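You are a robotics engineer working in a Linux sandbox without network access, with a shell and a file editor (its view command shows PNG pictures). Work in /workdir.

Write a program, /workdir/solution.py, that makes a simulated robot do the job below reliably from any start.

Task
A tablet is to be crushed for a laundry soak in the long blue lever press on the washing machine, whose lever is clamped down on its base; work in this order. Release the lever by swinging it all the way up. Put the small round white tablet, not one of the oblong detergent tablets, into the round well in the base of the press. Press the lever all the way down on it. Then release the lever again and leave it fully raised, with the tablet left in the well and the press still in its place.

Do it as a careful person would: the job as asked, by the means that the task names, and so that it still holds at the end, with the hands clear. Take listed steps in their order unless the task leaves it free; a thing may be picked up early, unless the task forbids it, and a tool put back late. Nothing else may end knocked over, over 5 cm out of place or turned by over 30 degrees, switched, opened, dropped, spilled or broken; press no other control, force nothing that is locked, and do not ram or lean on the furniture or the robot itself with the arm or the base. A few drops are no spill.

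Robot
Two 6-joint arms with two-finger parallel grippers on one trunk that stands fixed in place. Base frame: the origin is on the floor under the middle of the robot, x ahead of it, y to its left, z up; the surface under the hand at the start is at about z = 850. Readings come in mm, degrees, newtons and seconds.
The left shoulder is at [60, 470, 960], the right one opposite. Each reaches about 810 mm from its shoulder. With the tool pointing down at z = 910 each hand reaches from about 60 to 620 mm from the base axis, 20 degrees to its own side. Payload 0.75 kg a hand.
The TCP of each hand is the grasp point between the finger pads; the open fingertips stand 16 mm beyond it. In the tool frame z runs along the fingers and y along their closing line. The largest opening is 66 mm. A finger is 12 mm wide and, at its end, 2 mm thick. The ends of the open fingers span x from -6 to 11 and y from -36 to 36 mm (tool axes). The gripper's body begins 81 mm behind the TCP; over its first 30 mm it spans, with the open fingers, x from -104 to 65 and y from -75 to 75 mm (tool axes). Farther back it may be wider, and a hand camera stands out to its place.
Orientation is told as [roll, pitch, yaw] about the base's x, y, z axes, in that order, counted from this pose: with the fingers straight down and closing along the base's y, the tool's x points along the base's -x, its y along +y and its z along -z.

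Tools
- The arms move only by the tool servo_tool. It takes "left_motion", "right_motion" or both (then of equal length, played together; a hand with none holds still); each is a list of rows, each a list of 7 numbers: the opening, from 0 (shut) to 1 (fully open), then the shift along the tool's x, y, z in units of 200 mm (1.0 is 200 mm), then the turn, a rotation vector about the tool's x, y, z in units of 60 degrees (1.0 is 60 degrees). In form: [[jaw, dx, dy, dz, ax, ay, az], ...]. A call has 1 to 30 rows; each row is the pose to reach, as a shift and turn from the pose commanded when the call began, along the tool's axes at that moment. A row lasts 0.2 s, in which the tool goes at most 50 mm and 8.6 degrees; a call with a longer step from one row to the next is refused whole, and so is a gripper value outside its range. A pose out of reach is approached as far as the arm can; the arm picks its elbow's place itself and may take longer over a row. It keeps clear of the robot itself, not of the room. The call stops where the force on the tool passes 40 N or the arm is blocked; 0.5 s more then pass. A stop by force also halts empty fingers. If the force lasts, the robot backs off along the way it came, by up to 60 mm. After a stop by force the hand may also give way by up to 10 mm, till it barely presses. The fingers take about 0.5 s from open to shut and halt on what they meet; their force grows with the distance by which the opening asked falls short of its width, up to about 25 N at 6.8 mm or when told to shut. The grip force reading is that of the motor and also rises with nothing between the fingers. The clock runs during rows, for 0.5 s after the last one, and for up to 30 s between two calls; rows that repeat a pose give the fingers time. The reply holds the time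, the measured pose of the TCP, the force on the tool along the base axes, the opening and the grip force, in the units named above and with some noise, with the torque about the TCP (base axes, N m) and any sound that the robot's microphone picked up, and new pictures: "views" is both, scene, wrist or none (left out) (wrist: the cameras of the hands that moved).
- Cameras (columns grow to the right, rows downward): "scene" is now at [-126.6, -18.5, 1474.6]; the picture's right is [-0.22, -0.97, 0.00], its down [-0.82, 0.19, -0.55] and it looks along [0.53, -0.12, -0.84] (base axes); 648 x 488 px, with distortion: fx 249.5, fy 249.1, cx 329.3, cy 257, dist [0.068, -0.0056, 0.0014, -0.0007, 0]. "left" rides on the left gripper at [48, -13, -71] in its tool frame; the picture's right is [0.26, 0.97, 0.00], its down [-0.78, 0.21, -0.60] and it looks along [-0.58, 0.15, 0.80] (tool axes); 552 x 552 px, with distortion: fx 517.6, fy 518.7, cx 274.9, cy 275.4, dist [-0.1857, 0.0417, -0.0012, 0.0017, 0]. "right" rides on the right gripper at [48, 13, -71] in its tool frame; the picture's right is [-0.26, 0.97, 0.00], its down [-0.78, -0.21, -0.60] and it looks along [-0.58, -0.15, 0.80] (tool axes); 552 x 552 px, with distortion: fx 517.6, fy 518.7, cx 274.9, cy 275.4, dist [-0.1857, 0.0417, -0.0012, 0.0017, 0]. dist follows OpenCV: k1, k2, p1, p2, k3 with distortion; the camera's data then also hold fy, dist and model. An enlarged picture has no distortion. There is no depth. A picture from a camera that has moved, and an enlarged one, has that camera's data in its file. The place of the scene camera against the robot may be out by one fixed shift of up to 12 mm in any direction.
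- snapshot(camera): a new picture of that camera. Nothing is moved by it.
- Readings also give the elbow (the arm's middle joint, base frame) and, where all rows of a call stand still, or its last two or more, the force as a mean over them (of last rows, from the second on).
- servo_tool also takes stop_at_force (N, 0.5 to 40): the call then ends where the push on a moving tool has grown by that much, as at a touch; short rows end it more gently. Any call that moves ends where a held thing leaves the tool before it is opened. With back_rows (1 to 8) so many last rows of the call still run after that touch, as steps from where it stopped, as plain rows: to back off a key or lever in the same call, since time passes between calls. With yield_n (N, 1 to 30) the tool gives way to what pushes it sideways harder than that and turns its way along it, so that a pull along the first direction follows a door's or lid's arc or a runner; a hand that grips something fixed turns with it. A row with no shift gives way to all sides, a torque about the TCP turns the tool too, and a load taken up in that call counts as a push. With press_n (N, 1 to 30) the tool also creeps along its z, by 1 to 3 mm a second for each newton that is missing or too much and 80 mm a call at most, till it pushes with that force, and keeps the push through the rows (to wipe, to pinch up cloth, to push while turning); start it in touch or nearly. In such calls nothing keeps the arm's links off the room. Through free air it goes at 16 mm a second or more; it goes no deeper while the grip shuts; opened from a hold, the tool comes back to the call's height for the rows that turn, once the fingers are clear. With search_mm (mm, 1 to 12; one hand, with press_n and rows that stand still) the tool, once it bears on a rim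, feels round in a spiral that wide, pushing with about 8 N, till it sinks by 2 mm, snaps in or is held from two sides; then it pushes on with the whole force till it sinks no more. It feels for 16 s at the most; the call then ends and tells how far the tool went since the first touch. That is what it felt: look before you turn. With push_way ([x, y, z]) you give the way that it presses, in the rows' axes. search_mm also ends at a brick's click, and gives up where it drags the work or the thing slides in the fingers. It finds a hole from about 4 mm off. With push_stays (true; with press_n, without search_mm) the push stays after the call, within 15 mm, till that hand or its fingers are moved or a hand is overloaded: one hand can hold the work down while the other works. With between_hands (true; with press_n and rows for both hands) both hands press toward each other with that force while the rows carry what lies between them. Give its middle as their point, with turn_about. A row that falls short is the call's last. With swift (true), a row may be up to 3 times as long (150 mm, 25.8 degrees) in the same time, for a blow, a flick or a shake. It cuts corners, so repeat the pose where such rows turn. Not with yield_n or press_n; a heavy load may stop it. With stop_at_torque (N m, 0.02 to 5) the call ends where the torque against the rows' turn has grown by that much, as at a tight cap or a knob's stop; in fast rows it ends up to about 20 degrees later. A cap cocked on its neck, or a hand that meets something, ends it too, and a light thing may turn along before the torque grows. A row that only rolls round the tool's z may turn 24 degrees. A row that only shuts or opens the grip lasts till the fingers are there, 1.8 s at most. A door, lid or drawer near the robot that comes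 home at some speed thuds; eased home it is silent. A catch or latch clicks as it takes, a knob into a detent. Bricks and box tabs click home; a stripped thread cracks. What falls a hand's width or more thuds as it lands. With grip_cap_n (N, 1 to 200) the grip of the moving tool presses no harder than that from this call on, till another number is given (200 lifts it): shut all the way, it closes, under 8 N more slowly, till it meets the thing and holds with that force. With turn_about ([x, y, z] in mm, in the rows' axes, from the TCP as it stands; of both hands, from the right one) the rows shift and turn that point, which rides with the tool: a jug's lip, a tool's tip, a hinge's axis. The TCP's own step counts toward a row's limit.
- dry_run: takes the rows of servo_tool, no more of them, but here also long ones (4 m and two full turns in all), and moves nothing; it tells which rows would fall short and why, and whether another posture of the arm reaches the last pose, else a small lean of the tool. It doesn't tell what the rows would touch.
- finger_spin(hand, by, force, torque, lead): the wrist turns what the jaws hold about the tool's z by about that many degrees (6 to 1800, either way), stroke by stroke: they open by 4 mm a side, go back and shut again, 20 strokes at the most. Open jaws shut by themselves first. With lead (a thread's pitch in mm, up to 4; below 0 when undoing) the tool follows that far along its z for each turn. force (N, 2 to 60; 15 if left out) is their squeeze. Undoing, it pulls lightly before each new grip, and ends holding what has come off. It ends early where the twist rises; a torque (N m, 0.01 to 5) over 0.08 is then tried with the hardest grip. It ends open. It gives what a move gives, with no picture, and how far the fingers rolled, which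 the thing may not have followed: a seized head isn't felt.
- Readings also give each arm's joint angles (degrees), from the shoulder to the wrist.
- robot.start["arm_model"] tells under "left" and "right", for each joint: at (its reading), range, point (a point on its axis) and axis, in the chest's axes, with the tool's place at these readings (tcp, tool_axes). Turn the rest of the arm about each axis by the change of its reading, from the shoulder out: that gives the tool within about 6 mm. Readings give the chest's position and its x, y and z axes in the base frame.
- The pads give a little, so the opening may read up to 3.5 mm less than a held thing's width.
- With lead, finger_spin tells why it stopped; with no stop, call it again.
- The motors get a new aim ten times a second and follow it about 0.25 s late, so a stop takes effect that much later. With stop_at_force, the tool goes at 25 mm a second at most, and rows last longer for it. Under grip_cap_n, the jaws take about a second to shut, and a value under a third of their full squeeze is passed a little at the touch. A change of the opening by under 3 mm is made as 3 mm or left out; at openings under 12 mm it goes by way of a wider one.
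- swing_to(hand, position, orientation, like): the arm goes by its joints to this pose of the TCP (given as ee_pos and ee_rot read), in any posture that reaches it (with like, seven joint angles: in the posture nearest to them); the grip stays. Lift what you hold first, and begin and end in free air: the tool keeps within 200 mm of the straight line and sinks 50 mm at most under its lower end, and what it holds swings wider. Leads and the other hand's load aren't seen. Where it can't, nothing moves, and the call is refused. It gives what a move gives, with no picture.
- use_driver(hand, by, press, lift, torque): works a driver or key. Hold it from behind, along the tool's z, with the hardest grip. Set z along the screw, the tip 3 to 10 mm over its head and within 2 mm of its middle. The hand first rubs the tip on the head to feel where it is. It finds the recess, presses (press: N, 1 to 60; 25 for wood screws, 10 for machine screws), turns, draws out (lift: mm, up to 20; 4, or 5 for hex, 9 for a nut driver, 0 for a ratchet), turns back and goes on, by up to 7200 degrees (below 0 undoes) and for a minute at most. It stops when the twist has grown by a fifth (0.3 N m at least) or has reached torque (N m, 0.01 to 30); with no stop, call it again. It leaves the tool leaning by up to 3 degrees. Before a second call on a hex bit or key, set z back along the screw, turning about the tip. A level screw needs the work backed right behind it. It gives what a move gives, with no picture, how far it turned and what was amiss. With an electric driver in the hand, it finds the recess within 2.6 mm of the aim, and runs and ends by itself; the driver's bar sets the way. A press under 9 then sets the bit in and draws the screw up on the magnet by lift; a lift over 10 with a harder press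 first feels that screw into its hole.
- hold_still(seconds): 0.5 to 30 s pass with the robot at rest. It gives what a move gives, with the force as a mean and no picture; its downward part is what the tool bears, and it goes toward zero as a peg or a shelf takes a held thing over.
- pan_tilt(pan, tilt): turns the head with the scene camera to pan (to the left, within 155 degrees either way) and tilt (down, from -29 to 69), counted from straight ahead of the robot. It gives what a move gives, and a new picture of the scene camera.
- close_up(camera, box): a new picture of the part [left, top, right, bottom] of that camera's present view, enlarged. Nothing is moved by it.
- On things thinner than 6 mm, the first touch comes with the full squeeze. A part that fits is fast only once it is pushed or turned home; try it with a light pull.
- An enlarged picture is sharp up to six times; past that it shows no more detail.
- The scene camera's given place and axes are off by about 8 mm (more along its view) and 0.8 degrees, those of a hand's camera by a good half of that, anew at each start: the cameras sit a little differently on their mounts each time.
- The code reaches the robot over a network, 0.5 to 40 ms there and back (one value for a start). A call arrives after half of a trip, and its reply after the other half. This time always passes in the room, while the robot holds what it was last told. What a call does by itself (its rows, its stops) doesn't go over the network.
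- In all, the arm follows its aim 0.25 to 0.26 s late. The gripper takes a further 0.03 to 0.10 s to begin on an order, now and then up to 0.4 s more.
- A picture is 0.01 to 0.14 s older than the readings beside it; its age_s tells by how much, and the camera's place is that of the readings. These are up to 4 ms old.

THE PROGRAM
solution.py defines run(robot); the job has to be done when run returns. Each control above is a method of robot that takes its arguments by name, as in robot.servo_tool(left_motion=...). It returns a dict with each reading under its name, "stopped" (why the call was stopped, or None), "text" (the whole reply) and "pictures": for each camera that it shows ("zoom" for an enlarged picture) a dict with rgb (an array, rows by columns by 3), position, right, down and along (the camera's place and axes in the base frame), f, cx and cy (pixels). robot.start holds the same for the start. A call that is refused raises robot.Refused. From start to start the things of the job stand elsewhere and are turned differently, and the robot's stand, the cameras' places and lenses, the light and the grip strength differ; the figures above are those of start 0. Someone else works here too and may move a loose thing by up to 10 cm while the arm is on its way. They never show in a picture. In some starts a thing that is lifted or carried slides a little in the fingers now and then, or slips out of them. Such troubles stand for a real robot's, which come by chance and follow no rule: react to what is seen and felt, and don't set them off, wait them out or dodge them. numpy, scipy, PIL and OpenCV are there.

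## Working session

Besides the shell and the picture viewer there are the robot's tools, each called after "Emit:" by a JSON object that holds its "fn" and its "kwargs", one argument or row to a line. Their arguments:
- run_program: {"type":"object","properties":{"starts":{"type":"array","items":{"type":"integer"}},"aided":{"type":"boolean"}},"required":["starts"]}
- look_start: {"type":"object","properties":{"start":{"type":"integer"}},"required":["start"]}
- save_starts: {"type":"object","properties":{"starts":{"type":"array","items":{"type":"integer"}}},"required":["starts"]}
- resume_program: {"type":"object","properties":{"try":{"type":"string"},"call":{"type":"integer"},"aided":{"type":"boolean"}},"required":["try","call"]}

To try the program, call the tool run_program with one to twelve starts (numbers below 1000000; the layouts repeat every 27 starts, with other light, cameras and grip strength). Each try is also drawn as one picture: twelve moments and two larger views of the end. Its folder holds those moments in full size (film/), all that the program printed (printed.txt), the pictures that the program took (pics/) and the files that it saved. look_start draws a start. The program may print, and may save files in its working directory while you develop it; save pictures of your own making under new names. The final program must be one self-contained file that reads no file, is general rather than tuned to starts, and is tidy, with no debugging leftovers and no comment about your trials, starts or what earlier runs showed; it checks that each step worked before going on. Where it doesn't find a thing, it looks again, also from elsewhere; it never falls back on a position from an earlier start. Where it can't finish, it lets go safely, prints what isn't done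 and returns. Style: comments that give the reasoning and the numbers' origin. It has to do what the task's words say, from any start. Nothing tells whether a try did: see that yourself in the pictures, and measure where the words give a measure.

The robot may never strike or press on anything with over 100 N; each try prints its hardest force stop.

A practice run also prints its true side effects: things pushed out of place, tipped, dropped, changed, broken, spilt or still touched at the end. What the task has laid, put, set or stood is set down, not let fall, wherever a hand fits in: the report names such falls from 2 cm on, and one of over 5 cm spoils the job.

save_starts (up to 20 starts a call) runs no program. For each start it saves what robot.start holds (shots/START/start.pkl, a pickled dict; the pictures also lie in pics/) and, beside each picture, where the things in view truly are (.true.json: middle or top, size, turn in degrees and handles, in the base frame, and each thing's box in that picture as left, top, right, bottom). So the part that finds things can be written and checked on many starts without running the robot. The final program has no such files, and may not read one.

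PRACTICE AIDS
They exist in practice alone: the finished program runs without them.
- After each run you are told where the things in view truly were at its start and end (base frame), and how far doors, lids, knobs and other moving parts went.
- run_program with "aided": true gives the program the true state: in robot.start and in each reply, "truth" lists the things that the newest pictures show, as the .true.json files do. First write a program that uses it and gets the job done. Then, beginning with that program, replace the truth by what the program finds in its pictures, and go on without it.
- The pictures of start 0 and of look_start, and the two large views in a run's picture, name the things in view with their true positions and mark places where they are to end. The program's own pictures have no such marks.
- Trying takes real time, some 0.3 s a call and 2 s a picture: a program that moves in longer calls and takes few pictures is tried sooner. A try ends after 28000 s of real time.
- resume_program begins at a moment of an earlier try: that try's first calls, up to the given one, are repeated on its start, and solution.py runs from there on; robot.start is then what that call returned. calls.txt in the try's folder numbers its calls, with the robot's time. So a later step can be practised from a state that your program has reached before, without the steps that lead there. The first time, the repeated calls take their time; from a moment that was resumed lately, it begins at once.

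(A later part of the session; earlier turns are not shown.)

Emit:
{"fn": "run_program", "kwargs": {
  "starts": [1],
  "aided": true
}}

```text
start 1: the program ran to its end; ended at 168 s after 137 calls; force stops 0; side effects: none; picture: runs/020_start1/film.png
truly, at the start (base frame, mm): crusher lever middle [437.0, -5.0, 885.0], turned to 0.0 degrees (shut -100.0, open 0.0); tablet middle [430.0, -125.0, 879.0], turned 90.0 degrees; pill crusher top [470.0, -5.0, 863.0], turned -90.0 degrees; gall soap bar middle [430.0, -125.0, 863.0], turned 90.0 degrees; button middle [450.0, 95.0, 852.0], turned 90.0 degrees; pill crusher middle [440.0, -5.0, 872.0], turned -90.0 degrees; washing machine program dial middle [299.0, -115.0, 776.0], turned to -0.0 degrees (shut 0.0, open 315.0); washing machine soap drawer middle [390.0, 66.0, 770.0], slid to 0.0 (shut 0.0, open 200.0); dosing cup middle [600.0, 135.0, 880.0], turned 90.0 degrees; tumble dryer start button middle [287.0, 255.0, 760.0], slid to -0.0 (shut 0.0, open 2.0); washing machine power button middle [307.0, -270.0, 760.0], slid to -0.0 (shut 0.0, open 2.0); sponge middle [500.0, -330.0, 866.0]; bottle cap middle [700.0, 15.0, 1063.0], turned -90.0 degrees; cleaning cloth middle [468.0, 352.0, 853.0], its own corners [[579.0, 238.0, 854.0], [584.0, 455.0, 853.0], [364.0, 462.0, 854.0], [359.0, 244.0, 853.0]], 100% lying open
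truly, at the end (base frame, mm): crusher lever middle [454.0, -3.0, 885.0], turned to 0.0 degrees (shut -100.0, open 0.0); tablet middle [430.0, -125.0, 879.0], turned 90.0 degrees; pill crusher top [487.0, -3.0, 863.0], turned -90.0 degrees; pill crusher middle [457.0, -3.0, 872.0], turned -90.0 degrees; button middle [450.0, 95.0, 852.0], turned 90.0 degrees; gall soap bar middle [430.0, -125.0, 863.0], turned 90.0 degrees; washing machine soap drawer middle [390.0, 66.0, 770.0], slid to 0.0 (shut 0.0, open 200.0); dosing cup middle [600.0, 135.0, 880.0], turned 90.0 degrees; washing machine program dial middle [299.0, -115.0, 776.0], turned to -0.0 degrees (shut 0.0, open 315.0); laundry liquid bottle middle [700.0, 15.0, 959.0], turned -90.0 degrees; bottle cap middle [700.0, 15.0, 1063.0], turned -90.0 degrees; sponge middle [500.0, -330.0, 866.0]; tumble dryer start button middle [287.0, 255.0, 760.0], slid to -0.0 (shut 0.0, open 2.0); detergent tablet middle [699.0, -175.0, 861.0], turned 108.0 degrees; washing machine power button middle [307.0, -270.0, 760.0], slid to -0.0 (shut 0.0, open 2.0); cleaning cloth middle [468.0, 352.0, 853.0], its own corners [[579.0, 238.0, 854.0], [584.0, 455.0, 853.0], [364.0, 462.0, 854.0], [359.0, 244.0, 853.0]], 100% lying open
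truly, parts that move: crusher lever turns from -100 (shut) to 0 (open) degrees: 0 at the start, 0 to 0 on the way, 0 at the end; washing machine program dial turns from 0 (shut) to 315 (open) degrees: -0 at the start, -0 to -0 on the way, -0 at the end; washing machine soap drawer slides from 0 (shut) to 200 (open) mm: 0 at the start, 0 to 0 on the way, 0 at the end; tumble dryer start button slides from 0 (shut) to 2 (open) mm: -0 at the start, -0 to -0 on the way, -0 at the end; washing machine power button slides from 0 (shut) to 2 (open) mm: -0 at the start, -0 to -0 on the way, -0 at the end; tumble dryer power button slides from 0 (shut) to 2 (open) mm: -0 at the start, -0 to -0 on the way, -0 at the end; washing machine start button slides from 0 (shut) to 2 (open) mm: -0 at the start, -0 to -0 on the way, -0 at the end; spray bottle trigger turns from 0 (shut) to 20 (open) degrees: -0 at the start, -0 to -0 on the way, -0 at the end
.6 -0.2 Ft=14.1 Fr=5.2 Fz=18.8
  f=15 d=0.9 -0.6 -0.2 Ft=17.4 Fr=12.4 Fz=19.4
  f=18 d=1.3 -0.7 -0.2 Ft=20.3 Fr=6.9 Fz=20.6
  f=21 d=2.2 -1.2 -0.1 Ft=25.5 Fr=-3.6 Fz=20.8
  f=24 d=2.8 -1.4 -0.2 Ft=28.2 Fr=0.4 Fz=21.2
SPOT (-55, 110, 0) 5 90 z 0.6675102071701531
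  f=0 d=-0.1 -0.1 -0.2 Ft=0.6 Fr=2.3 Fz=23.3
  f=3 d=0.1 -0.2 -0.2 Ft=4.6 Fr=9.5 Fz=23.7
  f=6 d=0.1 -0.3 -0.2 Ft=7.7 Fr=4.9 Fz=23.4
  f=9 d=0.3 -0.3 -0.2 Ft=10.8 Fr=7.1 Fz=24.0
  f=12 d=0.4 -0.4 -0.3 Ft=13.7 Fr=11.7 Fz=25.2
  f=15 d=0.5 -0.5 -0.2 Ft=18.5 Fr=10.9 Fz=25.0
  f=18 d=0.5 -0.5 -0.2 Ft=21.3 Fr=-3.2 Fz=21.8
  f=21 d=1.6 -0.6 -0.3 Ft=23.3 Fr=-5.9 Fz=21.6
  f=24 d=3.2 -0.8 0.0 Ft=25.6 Fr=-2.8 Fz=21.2
SPOT (-55, 110, 0) 40 55 z 1.1721711494553801
  f=0 d=0.2 -0.1 -0.3 Ft=-1.9 Fr=4.6 Fz=25.0
  f=3 d=0.2 -0.1 -0.3 Ft=0.0 Fr=7.2 Fz=24.0
  f=6 d=0.4 -0.2 -0.3 Ft=5.4 Fr=6.0 Fz=23.1
  f=9 d=0.5 -0.3 -0.3 Ft=7.0 Fr=16.8 Fz=24.6
  f=12 d=0.6 -0.1 -0.3 Ft=13.9 Fr=7.7 Fz=21.0
  f=15 d=0.6 -0.1 -0.3 Ft=14.0 Fr=10.3 Fz=21.9
  f=18 d=0.8 -0.2 -0.3 Ft=17.2 Fr=10.2 Fz=22.2
  f=21 d=0.9 -0.2 -0.3 Ft=23.1 Fr=8.4 Fz=22.4
  f=24 d=1.0 -0.1 -0.3 Ft=25.4 Fr=4.7 Fz=22.8
SPOT (-55, 110, 0) 30 0 z 2.0847315667097064
  f=0 d=0.1 -0.2 -0.1 Ft=-3.4 Fr=16.3 Fz=23.2
  f=3 d=0.2 -0.4 -0.1 Ft=2.0 Fr=7.0 Fz=21.8
  f=6 d=0.3 -0.4 0.1 Ft=10.6 Fr=-4.0 Fz=17.5
  f=9 d=0.4 -0.3 0.1 Ft=10.8 Fr=5.6 Fz=21.3
  f=12 d=0.5 -0.3 -0.0 Ft=13.7 Fr=7.8 Fz=22.1
  f=15 d=0.7 -0.3 -0.0 Ft=15.6 Fr=9.2 Fz=23.2
  f=18 d=0.8 -0.5 -0.0 Ft=21.3 Fr=4.0 Fz=20.6
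  f=21 d=1.0 -0.8 -0.2 Ft=23.9 Fr=6.2 Fz=22.8
  f=24 d=1.2 -0.8 -0.3 Ft=26.8 Fr=6.4 Fz=24.2
SPOT (-30, 0, 42) 50 90 z 43.45611859047051
  f=0 d=0.3 0.2 -0.3 Ft=-3.1 Fr=13.9 Fz=22.5
  f=3 d=0.3 0.0 -0.3 Ft=5.9 Fr=-2.2 Fz=22.0
  f=6 d=0.5 -0.1 -0.4 Ft=8.5 Fr=-7.5 Fz=21.4
  f=9 d=3.2 -0.1 -0.3 Ft=8.7 Fr=-4.4 Fz=22.9
  f=12 d=16.2 1.5 -0.3 Ft=7.5 Fr=-12.2 Fz=22.8
  f=0 d=17.0 3.7 -0.4 Ft=1.1 Fr=-17.8 Fz=26.2
  f=-3 d=16.8 3.6 -0.4 Ft=-0.6 Fr=-20.7 Fz=25.5
  f=-6 d=16.7 3.7 -0.4 Ft=-3.3 Fr=-11.2 Fz=25.3
  f=-9 d=7.5 2.4 -0.4 Ft=-3.1 Fr=-10.4 Fz=25.2
SPOT (-30, 0, 42) 25 90 z 44.527763574419964
  f=0 d=0.1 -0.1 -0.3 Ft=0.0 Fr=13.3 Fz=25.1
  f=3 d=0.1 -0.3 -0.3 Ft=2.7 Fr=8.7 Fz=23.5
  f=6 d=0.2 -0.4 0.0 Ft=5.2 Fr=3.4 Fz=24.0
  f=9 d=4.6 -0.4 -0.2 Ft=7.4 Fr=-6.5 Fz=23.2
  f=12 d=18.5 1.0 0.1 Ft=8.7 Fr=-21.3 Fz=19.4
  f=0 d=20.5 5.1 -0.3 Ft=1.1 Fr=-27.8 Fz=22.2
  f=-3 d=20.4 5.4 -0.2 Ft=-0.5 Fr=-26.8 Fz=22.2
  f=-6 d=20.0 5.9 -0.1 Ft=-3.0 Fr=-22.2 Fz=22.5
  f=-9 d=11.4 6.3 -0.2 Ft=-4.2 Fr=-9.6 Fz=25.3
```

```bash
cd /workdir; cut -c1-200 runs/020_start1/printed.txt
```

```text
FIT scene ok=True 170/171 zz=6 ang=-1.1 press=[439.7 -11.9  -0.2] L=[0. 0. 0. 0. 0. 0.] R=[0. 0. 0. 0. 0. 0.]
FIT viewH ok=True 106/115 zz=2 ang=-0.1 press=[439.8  -5.3   0.1] L=[ 0.2 -0.1 -0.2 -1.   0.8 -1.5] R=[0. 0. 0. 0. 0. 0.]
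SPOT (-55, 110, 0) 46 90 z -0.8643813923441712
  f=0 d=0.4 0.0 -0.6 Ft=1.3 Fr=7.1 Fz=21.7
  f=3 d=0.6 -0.1 -0.6 Ft=6.4 Fr=7.2 Fz=21.0
  f=6 d=0.7 -0.1 -0.6 Ft=5.5 Fr=15.5 Fz=21.1
  f=9 d=1.0 -0.4 -0.5 Ft=9.0 Fr=12.9 Fz=22.0
  f=12 d=1.1 -0.4 -0.5 Ft=16.2 Fr=5.7 Fz=21.4
  f=15 d=1.3 -0.5 -0.5 Ft=18.0 Fr=11.6 Fz=21.3
  f=18 d=1.5 -0.6 -0.5 Ft=21.3 Fr=7.5 Fz=20.1
  f=21 d=1.6 -0.6 -0.6 Ft=29.5 Fr=-0.4 Fz=21.1
  f=24 d=1.7 -0.6 -0.6 Ft=23.4 Fr=12.5 Fz=24.4
SPOT (-55, 110, 0) 38 90 z -0.158592317909779
  f=0 d=0.3 -0.1 -0.4 Ft=-3.6 Fr=15.6 Fz=26.2
  f=3 d=0.3 -0.2 -0.4 Ft=2.9 Fr=1.7 Fz=21.7
  f=6 d=0.5 -0.2 -0.4 Ft=7.2 Fr=2.5 Fz=21.8
  f=9 d=0.4 -0.0 -0.5 Ft=9.7 Fr=5.5 Fz=21.4
  f=12 d=0.5 -0.2 -0.5 Ft=16.9 Fr=-0.6 Fz=19.0
  f=15 d=0.7 -0.3 -0.5 Ft=21.0 Fr=-1.6 Fz=19.8
  f=18 d=1.0 -0.2 -0.6 Ft=17.3 Fr=14.9 Fz=21.7
  f=21 d=1.4 -0.6 -0.8 Ft=22.1 Fr=9.6 Fz=21.2
  f=24 d=1.6 -0.7 -0.8 Ft=28.7 Fr=3.3 Fz=21.3
SPOT (-55, 110, 0) 25 90 z 0.31302022901547844
  f=0 d=0.1 -0.1 -0.2 Ft=-2.9 Fr=18.9 Fz=22.7
  f=3 d=0.2 -0.2 -0.2 Ft=4.6 Fr=5.8 Fz=18.2
  f=6 d=0.3 -0.3 -0.2 Ft=9.1 Fr=-1.0 Fz=18.4
  f=9 d=0.7 -0.5 -0.1 Ft=9.0 Fr=13.9 Fz=21.1
  f=12 d=0.7 -0.6 -0.2 Ft=14.1 Fr=5.2 Fz=18.8
  f=15 d=0.9 -0.6 -0.2 Ft=17.4 Fr=12.4 Fz=19.4
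  f=18 d=1.3 -0.7 -0.2 Ft=20.3 Fr=6.9 Fz=20.6
  f=21 d=2.2 -1.2 -0.1 Ft=25.5 Fr=-3.6 Fz=20.8
  f=24 d=2.8 -1.4 -0.2 Ft=28.2 Fr=0.4 Fz=21.2
SPOT (-55, 110, 0) 5 90 z 0.6675102071701531
  f=0 d=-0.1 -0.1 -0.2 Ft=0.6 Fr=2.3 Fz=23.3
  f=3 d=0.1 -0.2 -0.2 Ft=4.6 Fr=9.5 Fz=23.7
  f=6 d=0.1 -0.3 -0.2 Ft=7.7 Fr=4.9 Fz=23.4
  f=9 d=0.3 -0.3 -0.2 Ft=10.8 Fr=7.1 Fz=24.0
  f=12 d=0.4 -0.4 -0.3 Ft=13.7 Fr=11.7 Fz=25.2
  f=15 d=0.5 -0.5 -0.2 Ft=18.5 Fr=10.9 Fz=25.0
  f=18 d=0.5 -0.5 -0.2 Ft=21.3 Fr=-3.2 Fz=21.8
  f=21 d=1.6 -0.6 -0.3 Ft=23.3 Fr=-5.9 Fz=21.6
  f=24 d=3.2 -0.8 0.0 Ft=25.6 Fr=-2.8 Fz=21.2
SPOT (-55, 110, 0) 40 55 z 1.1721711494553801
  f=0 d=0.2 -0.1 -0.3 Ft=-1.9 Fr=4.6 Fz=25.0
  f=3 d=0.2 -0.1 -0.3 Ft=0.0 Fr=7.2 Fz=24.0
  f=6 d=0.4 -0.2 -0.3 Ft=5.4 Fr=6.0 Fz=23.1
  f=9 d=0.5 -0.3 -0.3 Ft=7.0 Fr=16.8 Fz=24.6
  f=12 d=0.6 -0.1 -0.3 Ft=13.9 Fr=7.7 Fz=21.0
  f=15 d=0.6 -0.1 -0.3 Ft=14.0 Fr=10.3 Fz=21.9
  f=18 d=0.8 -0.2 -0.3 Ft=17.2 Fr=10.2 Fz=22.2
  f=21 d=0.9 -0.2 -0.3 Ft=23.1 Fr=8.4 Fz=22.4
  f=24 d=1.0 -0.1 -0.3 Ft=25.4 Fr=4.7 Fz=22.8
SPOT (-55, 110, 0) 30 0 z 2.0847315667097064
  f=0 d=0.1 -0.2 -0.1 Ft=-3.4 Fr=16.3 Fz=23.2
  f=3 d=0.2 -0.4 -0.1 Ft=2.0 Fr=7.0 Fz=21.8
  f=6 d=0.3 -0.4 0.1 Ft=10.6 Fr=-4.0 Fz=17.5
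  f=9 d=0.4 -0.3 0.1 Ft=10.8 Fr=5.6 Fz=21.3
  f=12 d=0.5 -0.3 -0.0 Ft=13.7 Fr=7.8 Fz=22.1
  f=15 d=0.7 -0.3 -0.0 Ft=15.6 Fr=9.2 Fz=23.2
  f=18 d=0.8 -0.5 -0.0 Ft=21.3 Fr=4.0 Fz=20.6
  f=21 d=1.0 -0.8 -0.2 Ft=23.9 Fr=6.2 Fz=22.8
  f=24 d=1.2 -0.8 -0.3 Ft=26.8 Fr=6.4 Fz=24.2
SPOT (-30, 0, 42) 50 90 z 43.45611859047051
  f=0 d=0.3 0.2 -0.3 Ft=-3.1 Fr=13.9 Fz=22.5
  f=3 d=0.3 0.0 -0.3 Ft=5.9 Fr=-2.2 Fz=22.0
  f=6 d=0.5 -0.1 -0.4 Ft=8.5 Fr=-7.5 Fz=21.4
  f=9 d=3.2 -0.1 -0.3 Ft=8.7 Fr=-4.4 Fz=22.9
  f=12 d=16.2 1.5 -0.3 Ft=7.5 Fr=-12.2 Fz=22.8
  f=0 d=17.0 3.7 -0.4 Ft=1.1 Fr=-17.8 Fz=26.2
  f=-3 d=16.8 3.6 -0.4 Ft=-0.6 Fr=-20.7 Fz=25.5
  f=-6 d=16.7 3.7 -0.4 Ft=-3.3 Fr=-11.2 Fz=25.3
  f=-9 d=7.5 2.4 -0.4 Ft=-3.1 Fr=-10.4 Fz=25.2
SPOT (-30, 0, 42) 25 90 z 44.527763574419964
  f=0 d=0.1 -0.1 -0.3 Ft=0.0 Fr=13.3 Fz=25.1
  f=3 d=0.1 -0.3 -0.3 Ft=2.7 Fr=8.7 Fz=23.5
  f=6 d=0.2 -0.4 0.0 Ft=5.2 Fr=3.4 Fz=24.0
  f=9 d=4.6 -0.4 -0.2 Ft=7.4 Fr=-6.5 Fz=23.2
  f=12 d=18.5 1.0 0.1 Ft=8.7 Fr=-21.3 Fz=19.4
  f=0 d=20.5 5.1 -0.3 Ft=1.1 Fr=-27.8 Fz=22.2
  f=-3 d=20.4 5.4 -0.2 Ft=-0.5 Fr=-26.8 Fz=22.2
  f=-6 d=20.0 5.9 -0.1 Ft=-3.0 Fr=-22.2 Fz=22.5
  f=-9 d=11.4 6.3 -0.2 Ft=-4.2 Fr=-9.6 Fz=25.3
```

```bash
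cd /workdir/dev; ls; cat p1_geo.py p2_arm.py
```

```text
V.pkl
V3.pkl
an10.py
an11.py
an3.py
an4.py
an5.py
an6.py
an7.py
an8.py
an9.py
base.py
cal1.py
cal2.py
cal3.py
coll.py
dbg.py
e1.py
e10.py
e11.py
e12.py
e13.py
e14.py
e2.py
e3.py
e4.py
e5.py
e6.py
e7.py
e8.py
e9.py
fing.py
fing2.py
kin.py
mk.sh
off.py
p1_geo.py
p2_arm.py
p3_press.py
p4_lever.py
reach.py
setup12.py
vis0.py
import cv2
import numpy as np
from scipy.ndimage import gaussian_filter, map_coordinates
from scipy.optimize import least_squares

# ------------------------------------------------------------------ geometry
# Millimetres and degrees throughout. A pose is (position, rotation matrix).

UP = np.array([0.0, 0.0, 1.0])
TOOL_DOWN = np.diag([-1.0, 1.0, -1.0])      # the tool's axes at roll = pitch = yaw = 0
TOP_Z = 850.0                               # top of the washing machine


class Trouble(Exception):
    """A step that can't be finished; the text says what isn't done."""


def turn(x=0.0, y=0.0, z=0.0):
    """Rotation matrix of a rotation vector."""
    return cv2.Rodrigues(np.radians([x, y, z]))[0]


def rotvec(rot):
    return np.degrees(cv2.Rodrigues(np.ascontiguousarray(rot))[0].ravel())


def unit(v):
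    return v / np.maximum(np.linalg.norm(v, axis=-1, keepdims=True), 1e-9)


def from_rpy(rpy):
    return turn(z=rpy[2]) @ turn(y=rpy[1]) @ turn(x=rpy[0]) @ TOOL_DOWN


def to_rpy(rot):
    m = rot @ TOOL_DOWN
    return np.degrees([np.arctan2(m[2, 1], m[2, 2]), -np.arcsin(m[2, 0]), np.arctan2(m[1, 0], m[0, 0])])


def leaning(tilt, heading):
    """Tool axes with the fingers `tilt` off straight down, pointing toward `heading`.

    The jaws close level and the camera is on the upper side, from where it
    looks down past the fingertips at the work.
    """
    return turn(z=heading) @ turn(y=-tilt) @ TOOL_DOWN @ turn(z=180)


class Camera:
    """A picture with its lens and a pose (columns of `axes`: right, down, along)."""

    def __init__(self, picture, position=None, axes=None):
        self.picture = picture
        self.position = np.array(picture["position"], float) if position is None else position
        self.axes = np.column_stack([picture[k] for k in ("right", "down", "along")]) if axes is None else axes
        self.focal = np.array([picture["f"], picture.get("fy", picture["f"])], float)
        self.centre = np.array([picture["cx"], picture["cy"]], float)
        self.dist = np.array(picture.get("dist", np.zeros(5)), float)

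    def nudged(self, error, about=None):
        """The camera shifted by error[:3] and turned by error[3:] about a point (its own place)."""
        about = self.position if about is None else about
        rot = turn(*error[3:])
        return Camera(self.picture, about + rot @ (self.position - about) + error[:3], rot @ self.axes)

    def within(self, origin, rot):
        """The same camera, told in the frame that has this pose."""
        return Camera(self.picture, (self.position - origin) @ rot, rot.T @ self.axes)

    def project(self, points):
        local = (np.atleast_2d(points) - self.position) @ self.axes
        x, y = (local[:, :2] / np.maximum(local[:, 2:], 1.0)).T
        k1, k2, p1, p2, k3 = self.dist
        r2 = x * x + y * y
        k = 1 + r2 * (k1 + r2 * (k2 + r2 * k3))
        bent = np.column_stack([x * k + 2 * p1 * x * y + p2 * (r2 + 2 * x * x),
                                y * k + p1 * (r2 + 2 * y * y) + 2 * p2 * x * y])
        return bent * self.focal + self.centre

    def on_level(self, pixels, z):
        """The points at height z that these pixels show."""
        bent = (np.atleast_2d(pixels).astype(float) - self.centre) / self.focal
        flat = cv2.undistortPoints(bent[:, None], np.eye(3), self.dist)[:, 0]
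        rays = np.column_stack([flat, np.ones(len(flat))]) @ self.axes.T
        return self.position + rays * ((z - self.position[2]) / np.minimum(rays[:, 2:], -1e-3))


def sample(image, pixels, outside=np.nan):
    return map_coordinates(image, [pixels[..., 1], pixels[..., 0]], order=1, cval=outside)


def find_steps(image, pixels, normals, reach, least, allowed):
    """Seek along each normal, within `reach` pixels, the steepest rise of `image`.

    allowed(before, after) gets the pixels 4 px either side of each candidate.
    Returns which normals met a rise of `least` per pixel, and where.
    """
    offsets = np.arange(-reach - 1, reach + 1.5)
    line = pixels[:, None] + normals[:, None] * offsets[:, None]
    slope = np.nan_to_num(np.gradient(sample(image, line), axis=1))
    side = 4 * normals[:, None]
    score = np.where(allowed(line - side, line + side), slope, 0)
    best = score[:, 1:-1].argmax(axis=1) + 1
    rows = np.arange(len(best))
    a, b, c = slope[rows, best - 1], slope[rows, best], slope[rows, best + 1]
    found = (score[rows, best] > least) & (b >= a) & (b >= c)
    peak = offsets[best] + 0.5 * (a - c) / np.minimum(a - 2 * b + c, -1e-6)
    return found, pixels + normals * peak[:, None]


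# ------------------------------------------------------------------ the arms

FULL_OPEN = 66.0
# Each joint is a spring with friction. Unloaded, its command lies SAG beyond
# its reading, and DRAG farther in the direction in which it last moved
# (measured with slow staircase moves).
SAG = np.array([0.0, -1.5, -0.05, 0.0, 0.0, 0.0])
DRAG = np.array([0.2, 1.2, 0.45, 0.2, 0.3, 0.2])
STIFFNESS = np.array([2.5, 3.4, 4.7, 0.9, 2.0, 2.0])        # N m a degree: force readings against lags
# Outline of a fingertip as the hand camera sees it: tool x, distance outward
# from the gripping face, tool z (fitted to pictures of the open hand).
FINGER_OUTLINE = np.array([[11.9, 6.7, -2.0], [7.9, 0.0, 16.0], [-2.5, 0.0, 16.0], [-6.7, 0.0, -9.0]])
FINGERTIP = np.array([2.7, 0.0, 16.0])      # middle of that outline's end


def play(moves, **options):
    """Play joint commands as rows: equally many for each arm in `moves`. False if the robot stopped the call."""
    arms = list(moves)
    path = [np.array([arm.command for arm in arms])]
    for step in np.stack([moves[arm] for arm in arms], axis=1):
        last, size = path[-1], 0
        for arm, before, after in zip(arms, last, step):
            (p0, r0), (p1, r1) = arm.forward(before), arm.forward(after)
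            size = max(size, np.linalg.norm(p1 - p0) / 45, np.linalg.norm(rotvec(r1 @ r0.T)) / 7.5)
        path += list(np.linspace(last, step, int(size) + 2)[1:])        # within a row's 50 mm and 8.6 degrees
    for first in range(1, len(path), 30):
        chunk, motions = np.array(path[first:first + 30]), {}
        for arm, commands in zip(arms, chunk.transpose(1, 0, 2)):
            p0, r0 = arm.forward(arm.command)
            rows = [[arm.opening / FULL_OPEN, *((p - p0) @ r0 / 200), *(rotvec(r0.T @ r) / 60)]
                    for p, r in map(arm.forward, commands)]
            motions[arm.side + "_motion"] = np.array(rows).tolist()
            arm.command = commands[-1]
        reply = arms[0].robot.servo_tool(**motions, **options)
        for arm in arms:
            arm.read(reply)
            if reply["stopped"]:
                arm.command = arm.q + SAG
        if reply["stopped"]:
            print(reply["stopped"])
            return False
    return True


class Arm:
    """One arm, driven in joint space so that its friction can be allowed for.

    `offset` is the estimate of true minus read joint angles; the poses given
    to and returned by this class are true ones.
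    """

    JOINTS = [0, 1, 3, 4, 5, 6]             # the third of the seven readings is a dummy

    def __init__(self, robot, side):
        self.robot, self.side = robot, side
        self.sign = 1 if side == "left" else -1
        model = robot.start["arm_model"][side]
        chest = np.array(robot.start["chest axes"]).T
        origin = np.array(robot.start["chest position"])
        self.at = np.array(model["at"])[self.JOINTS]
        self.limits = np.array(model["range"])[self.JOINTS].T + [[4], [-4]]
        self.points = np.array(model["point"])[self.JOINTS] @ chest.T + origin
        self.axes = unit(np.array(model["axis"])[self.JOINTS] @ chest.T)
        self.tcp = chest @ model["tcp"] + origin
        u, _, vt = np.linalg.svd(chest @ np.array(model["tool_axes"]).T)
        self.tool = u @ vt
        self.shoulder = self.points[1]
        self.offset = np.zeros(6)
        self.opening = FULL_OPEN
        self.read(robot.start)
        self.command = self.q + SAG
        self.mount = Camera(robot.start["pictures"][side]).within(*self.forward(self.q))

    def read(self, reply):
        """Take in a reply. The tool's pose is told more finely than the joints, so they are refined by it."""
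        self.reply = reply
        rough = np.array(reply[self.side + "_joint angles"])[self.JOINTS]
        told = np.array(reply[self.side + "_ee_pos"]), from_rpy(reply[self.side + "_ee_rot"])
        self.q = self.inverse(*told, rough, bounded=False)[0]
        self.width = reply[self.side + "_gripper_width"]
        self.force = np.array(reply[self.side + "_wrist_force"], float)

    def forward(self, q, jacobian=False):
        rot, shift, axes, points = np.eye(3), np.zeros(3), [], []
        for axis, point, angle in zip(self.axes, self.points, q - self.at):
            axes.append(rot @ axis)
            points.append(rot @ point + shift)
            rot = rot @ turn(*(axis * angle))
            shift = points[-1] - rot @ point
        tcp = rot @ self.tcp + shift
        if not jacobian:
            return tcp, rot @ self.tool
        return tcp, rot @ self.tool, np.hstack([np.radians(np.cross(axes, tcp - np.array(points))), axes]).T

    def inverse(self, position, rot, q, bounded=True):
        """Joint angles near q for a pose, and by how much they miss it (a degree counts as 2 mm)."""
        weight = np.array([1, 1, 1, 2, 2, 2.0])
        for _ in range(40):
            now, now_rot, jac = self.forward(q, jacobian=True)
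            miss = np.r_[position - now, rotvec(rot @ now_rot.T)] * weight
            jac = jac * weight[:, None]
            step = np.linalg.solve(jac.T @ jac + 0.02 * np.eye(6), jac.T @ miss)
            if np.abs(step).max() < 0.005:
                break
            q = q + step * min(1, 15 / np.abs(step).max())
            if bounded:
                q = np.clip(q, *self.limits)
        return q, np.linalg.norm(miss)

    def joints_for(self, position, rot, near=None):
        """Joint readings at which the tool truly has this pose, and the miss."""
        q, miss = self.inverse(np.asarray(position, float), rot, (self.q if near is None else near) + self.offset)
        return q - self.offset, miss

    def posture_for(self, position, rot):
        """Like joints_for, from anywhere: with the camera on top the wrist roll is near one or the other of its stops."""
        way = position - self.shoulder
        pan = np.degrees(np.arctan2(-self.sign * way[1], way[0]))
        return min((self.joints_for(position, rot, np.array([pan, 30, 70, 0, 60, roll])) for roll in (-120, 120)),
                   key=lambda found: found[1])

    @property
    def pose(self):
        return self.forward(self.q + self.offset)

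    def camera(self, picture, offset=None):
        position, rot = self.forward(self.q + (self.offset if offset is None else offset))
        return Camera(picture, position + rot @ self.mount.position, rot @ self.mount.axes)

    def snapshot(self):
        """A picture with fresh readings beside it, since the joints creep at rest."""
        self.send([self.command], views="wrist")
        return self.reply["pictures"][self.side]

    def send(self, commands, **options):
        return play({self: commands}, **options)

    def strain(self, q, force, at=(0, 0, 0)):
        """How far the commands must lie beyond the joints for a point of the tool to push with this force."""
        _, rot, jac = self.forward(q + self.offset, jacobian=True)
        return (np.degrees(jac[:3]).T @ force + jac[3:].T @ np.cross(rot @ at, force)) / 1000 / STIFFNESS

    def follow(self, poses, **options):
        """Pass through true poses, one a row, each joint led by the lag that its direction of travel needs."""
        path = [self.q]
        for position, rot in poses:
            q, miss = self.joints_for(position, rot, path[-1])
            if miss > 6:
                raise Trouble(f"the {self.side} hand can't reach {np.round(position)}")
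            path.append(q)
        return self.track(path[1:], **options)

    def travel(self, goal, **options):
        """Straight move in joint space, 3 degrees a row (7 for the wrist roll)."""
        rows = int((np.abs(goal - self.q) / [3, 3, 4, 5, 5, 7]).max()) + 1
        return self.track(np.linspace(self.q, goal, rows + 1)[1:], **options)

    def track(self, path, **options):
        q, lag, commands = self.q, self.command - self.q, []
        for ahead in path:
            # A tenth of the dead zone's travel is enough to call it a reversal.
            lag = np.clip(lag + 10 * (ahead - q), SAG - DRAG, SAG + DRAG)
            commands.append(ahead + lag)
            q = ahead
        return self.send(commands + commands[-1:], **options)

    def go(self, position, rot=None, step=20.0, **options):
        """Straight move, `step` mm a row."""
        p0, r0 = self.pose
        swing = np.zeros(3) if rot is None else rotvec(rot @ r0.T)
        rows = int(max(np.linalg.norm(position - p0) / step, np.linalg.norm(swing) / 5)) + 1
        return self.follow([(p0 + (position - p0) * k, turn(*(swing * k)) @ r0)
                            for k in np.arange(1, rows + 1) / rows], **options)

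    def settle(self, position, rot, within=1.0, tries=6):
        """Trim the pose by the readings. A joint that must reverse gets most of its dead zone at once."""
        goal = self.joints_for(position, rot)[0]
        for _ in range(tries):
            if np.linalg.norm(self.pose[0] - position) < within:
                return True
            error, lag = goal - self.q, self.command - self.q
            way = np.sign(error) * (np.abs(error) > 0.05)
            lag = np.where(way * (lag - SAG) < 0.7 * DRAG * np.abs(way), SAG + 0.7 * DRAG * way, lag)
            lag = np.clip(lag, SAG - 1.3 * DRAG - 0.3, SAG + 1.3 * DRAG + 0.3)
            if not self.send([goal + lag] * 2):
                break
        return np.linalg.norm(self.pose[0] - position) < within

    def jaws(self, opening, rows=4, **options):
        self.opening = float(np.clip(opening, 0, FULL_OPEN))
        return self.send([self.command] * rows, **options)

    def swing(self, q):
        """Joint move through free air. Its goal is absolute, so the commanded pose is known again after it."""
        position, rot = self.forward(q)
        self.read(self.robot.swing_to(hand=self.side, position=position.tolist(), orientation=to_rpy(rot).tolist(),
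                                      like=np.insert(q, 2, 0.0).tolist()))
        self.command = q

    def finger_lines(self, width):
        """Points on the outline of both fingertips, and the outline's direction at them."""
        points, ways = [], []
        for side in (-1, 1):
            corners = (FINGER_OUTLINE + [0, width / 2, 0]) * [1, side, 1]
            for a, b, count in zip(corners, corners[1:], (10, 5, 10)):
                points += [a + (b - a) * t for t in np.linspace(0.15, 0.85, count)]
                ways += [side * (b - a)] * count
        return np.array(points), np.array(ways)

    def find_mount(self, pictures):
        """Measure where the camera sits against the fingertips, from pictures of the open hand.

        The mount is off by several millimetres, more than the tablet is
        thick. The fingers are black in every picture, so the brightest of all
        shows them against something light.
        """
        bright = gaussian_filter(np.max([p["rgb"].max(axis=2) for p in pictures], axis=0).astype(float), 1)
        points, ways = self.finger_lines(self.width)
        error, spread = np.zeros(6), np.array([3.5, 3.0, 5.0, 0.3, 0.3, 0.3])
        for reach in (50, 25, 12, 6):
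            camera = self.mount.nudged(error)
            pixels = camera.project(points)
            normals = unit(camera.project(points + 0.01 * ways) - pixels) @ [[0, 1], [-1, 0]]
            found, edges = find_steps(bright, pixels, normals, reach, 6,
                                      lambda a, b: (sample(bright, a) < 105) & (sample(bright, b) > 90))

            def misfit(e):
                return np.r_[((self.mount.nudged(e).project(points) - edges) * normals).sum(axis=1)[found], e / spread]

            error = least_squares(misfit, error, loss="soft_l1", f_scale=reach / 6).x
        fitting = (np.abs(misfit(error)[:-6]) < 2).sum()
        if fitting >= 35:
            self.mount = self.mount.nudged(error)
        return fitting >= 35

    def finger_mask(self, shape):
        """Where the fingers cover the picture, with 6 px to spare."""
        mask = np.zeros(shape, np.uint8)
        for side in (-1, 1):
            root = [[24, 0, -40], [24, 28, -40], [-14, 0, -50], [-14, 28, -50]]
            corners = (np.vstack([FINGER_OUTLINE, root]) + [0, self.width / 2, 0]) * [1, side, 1]
            between = np.vstack([corners[[1, 2]].repeat(4, axis=0) * (1 - t) + np.tile(corners[4:], (2, 1)) * t
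                                 for t in (0.3, 0.5, 0.7)])
            pixels = self.mount.project(np.vstack([corners[:4], between]))
            cv2.fillConvexPoly(mask, cv2.convexHull(np.clip(pixels, -3000, 3000).astype(np.int32)), 1)
        return cv2.dilate(mask, np.ones((13, 13), np.uint8)).astype(float)
```

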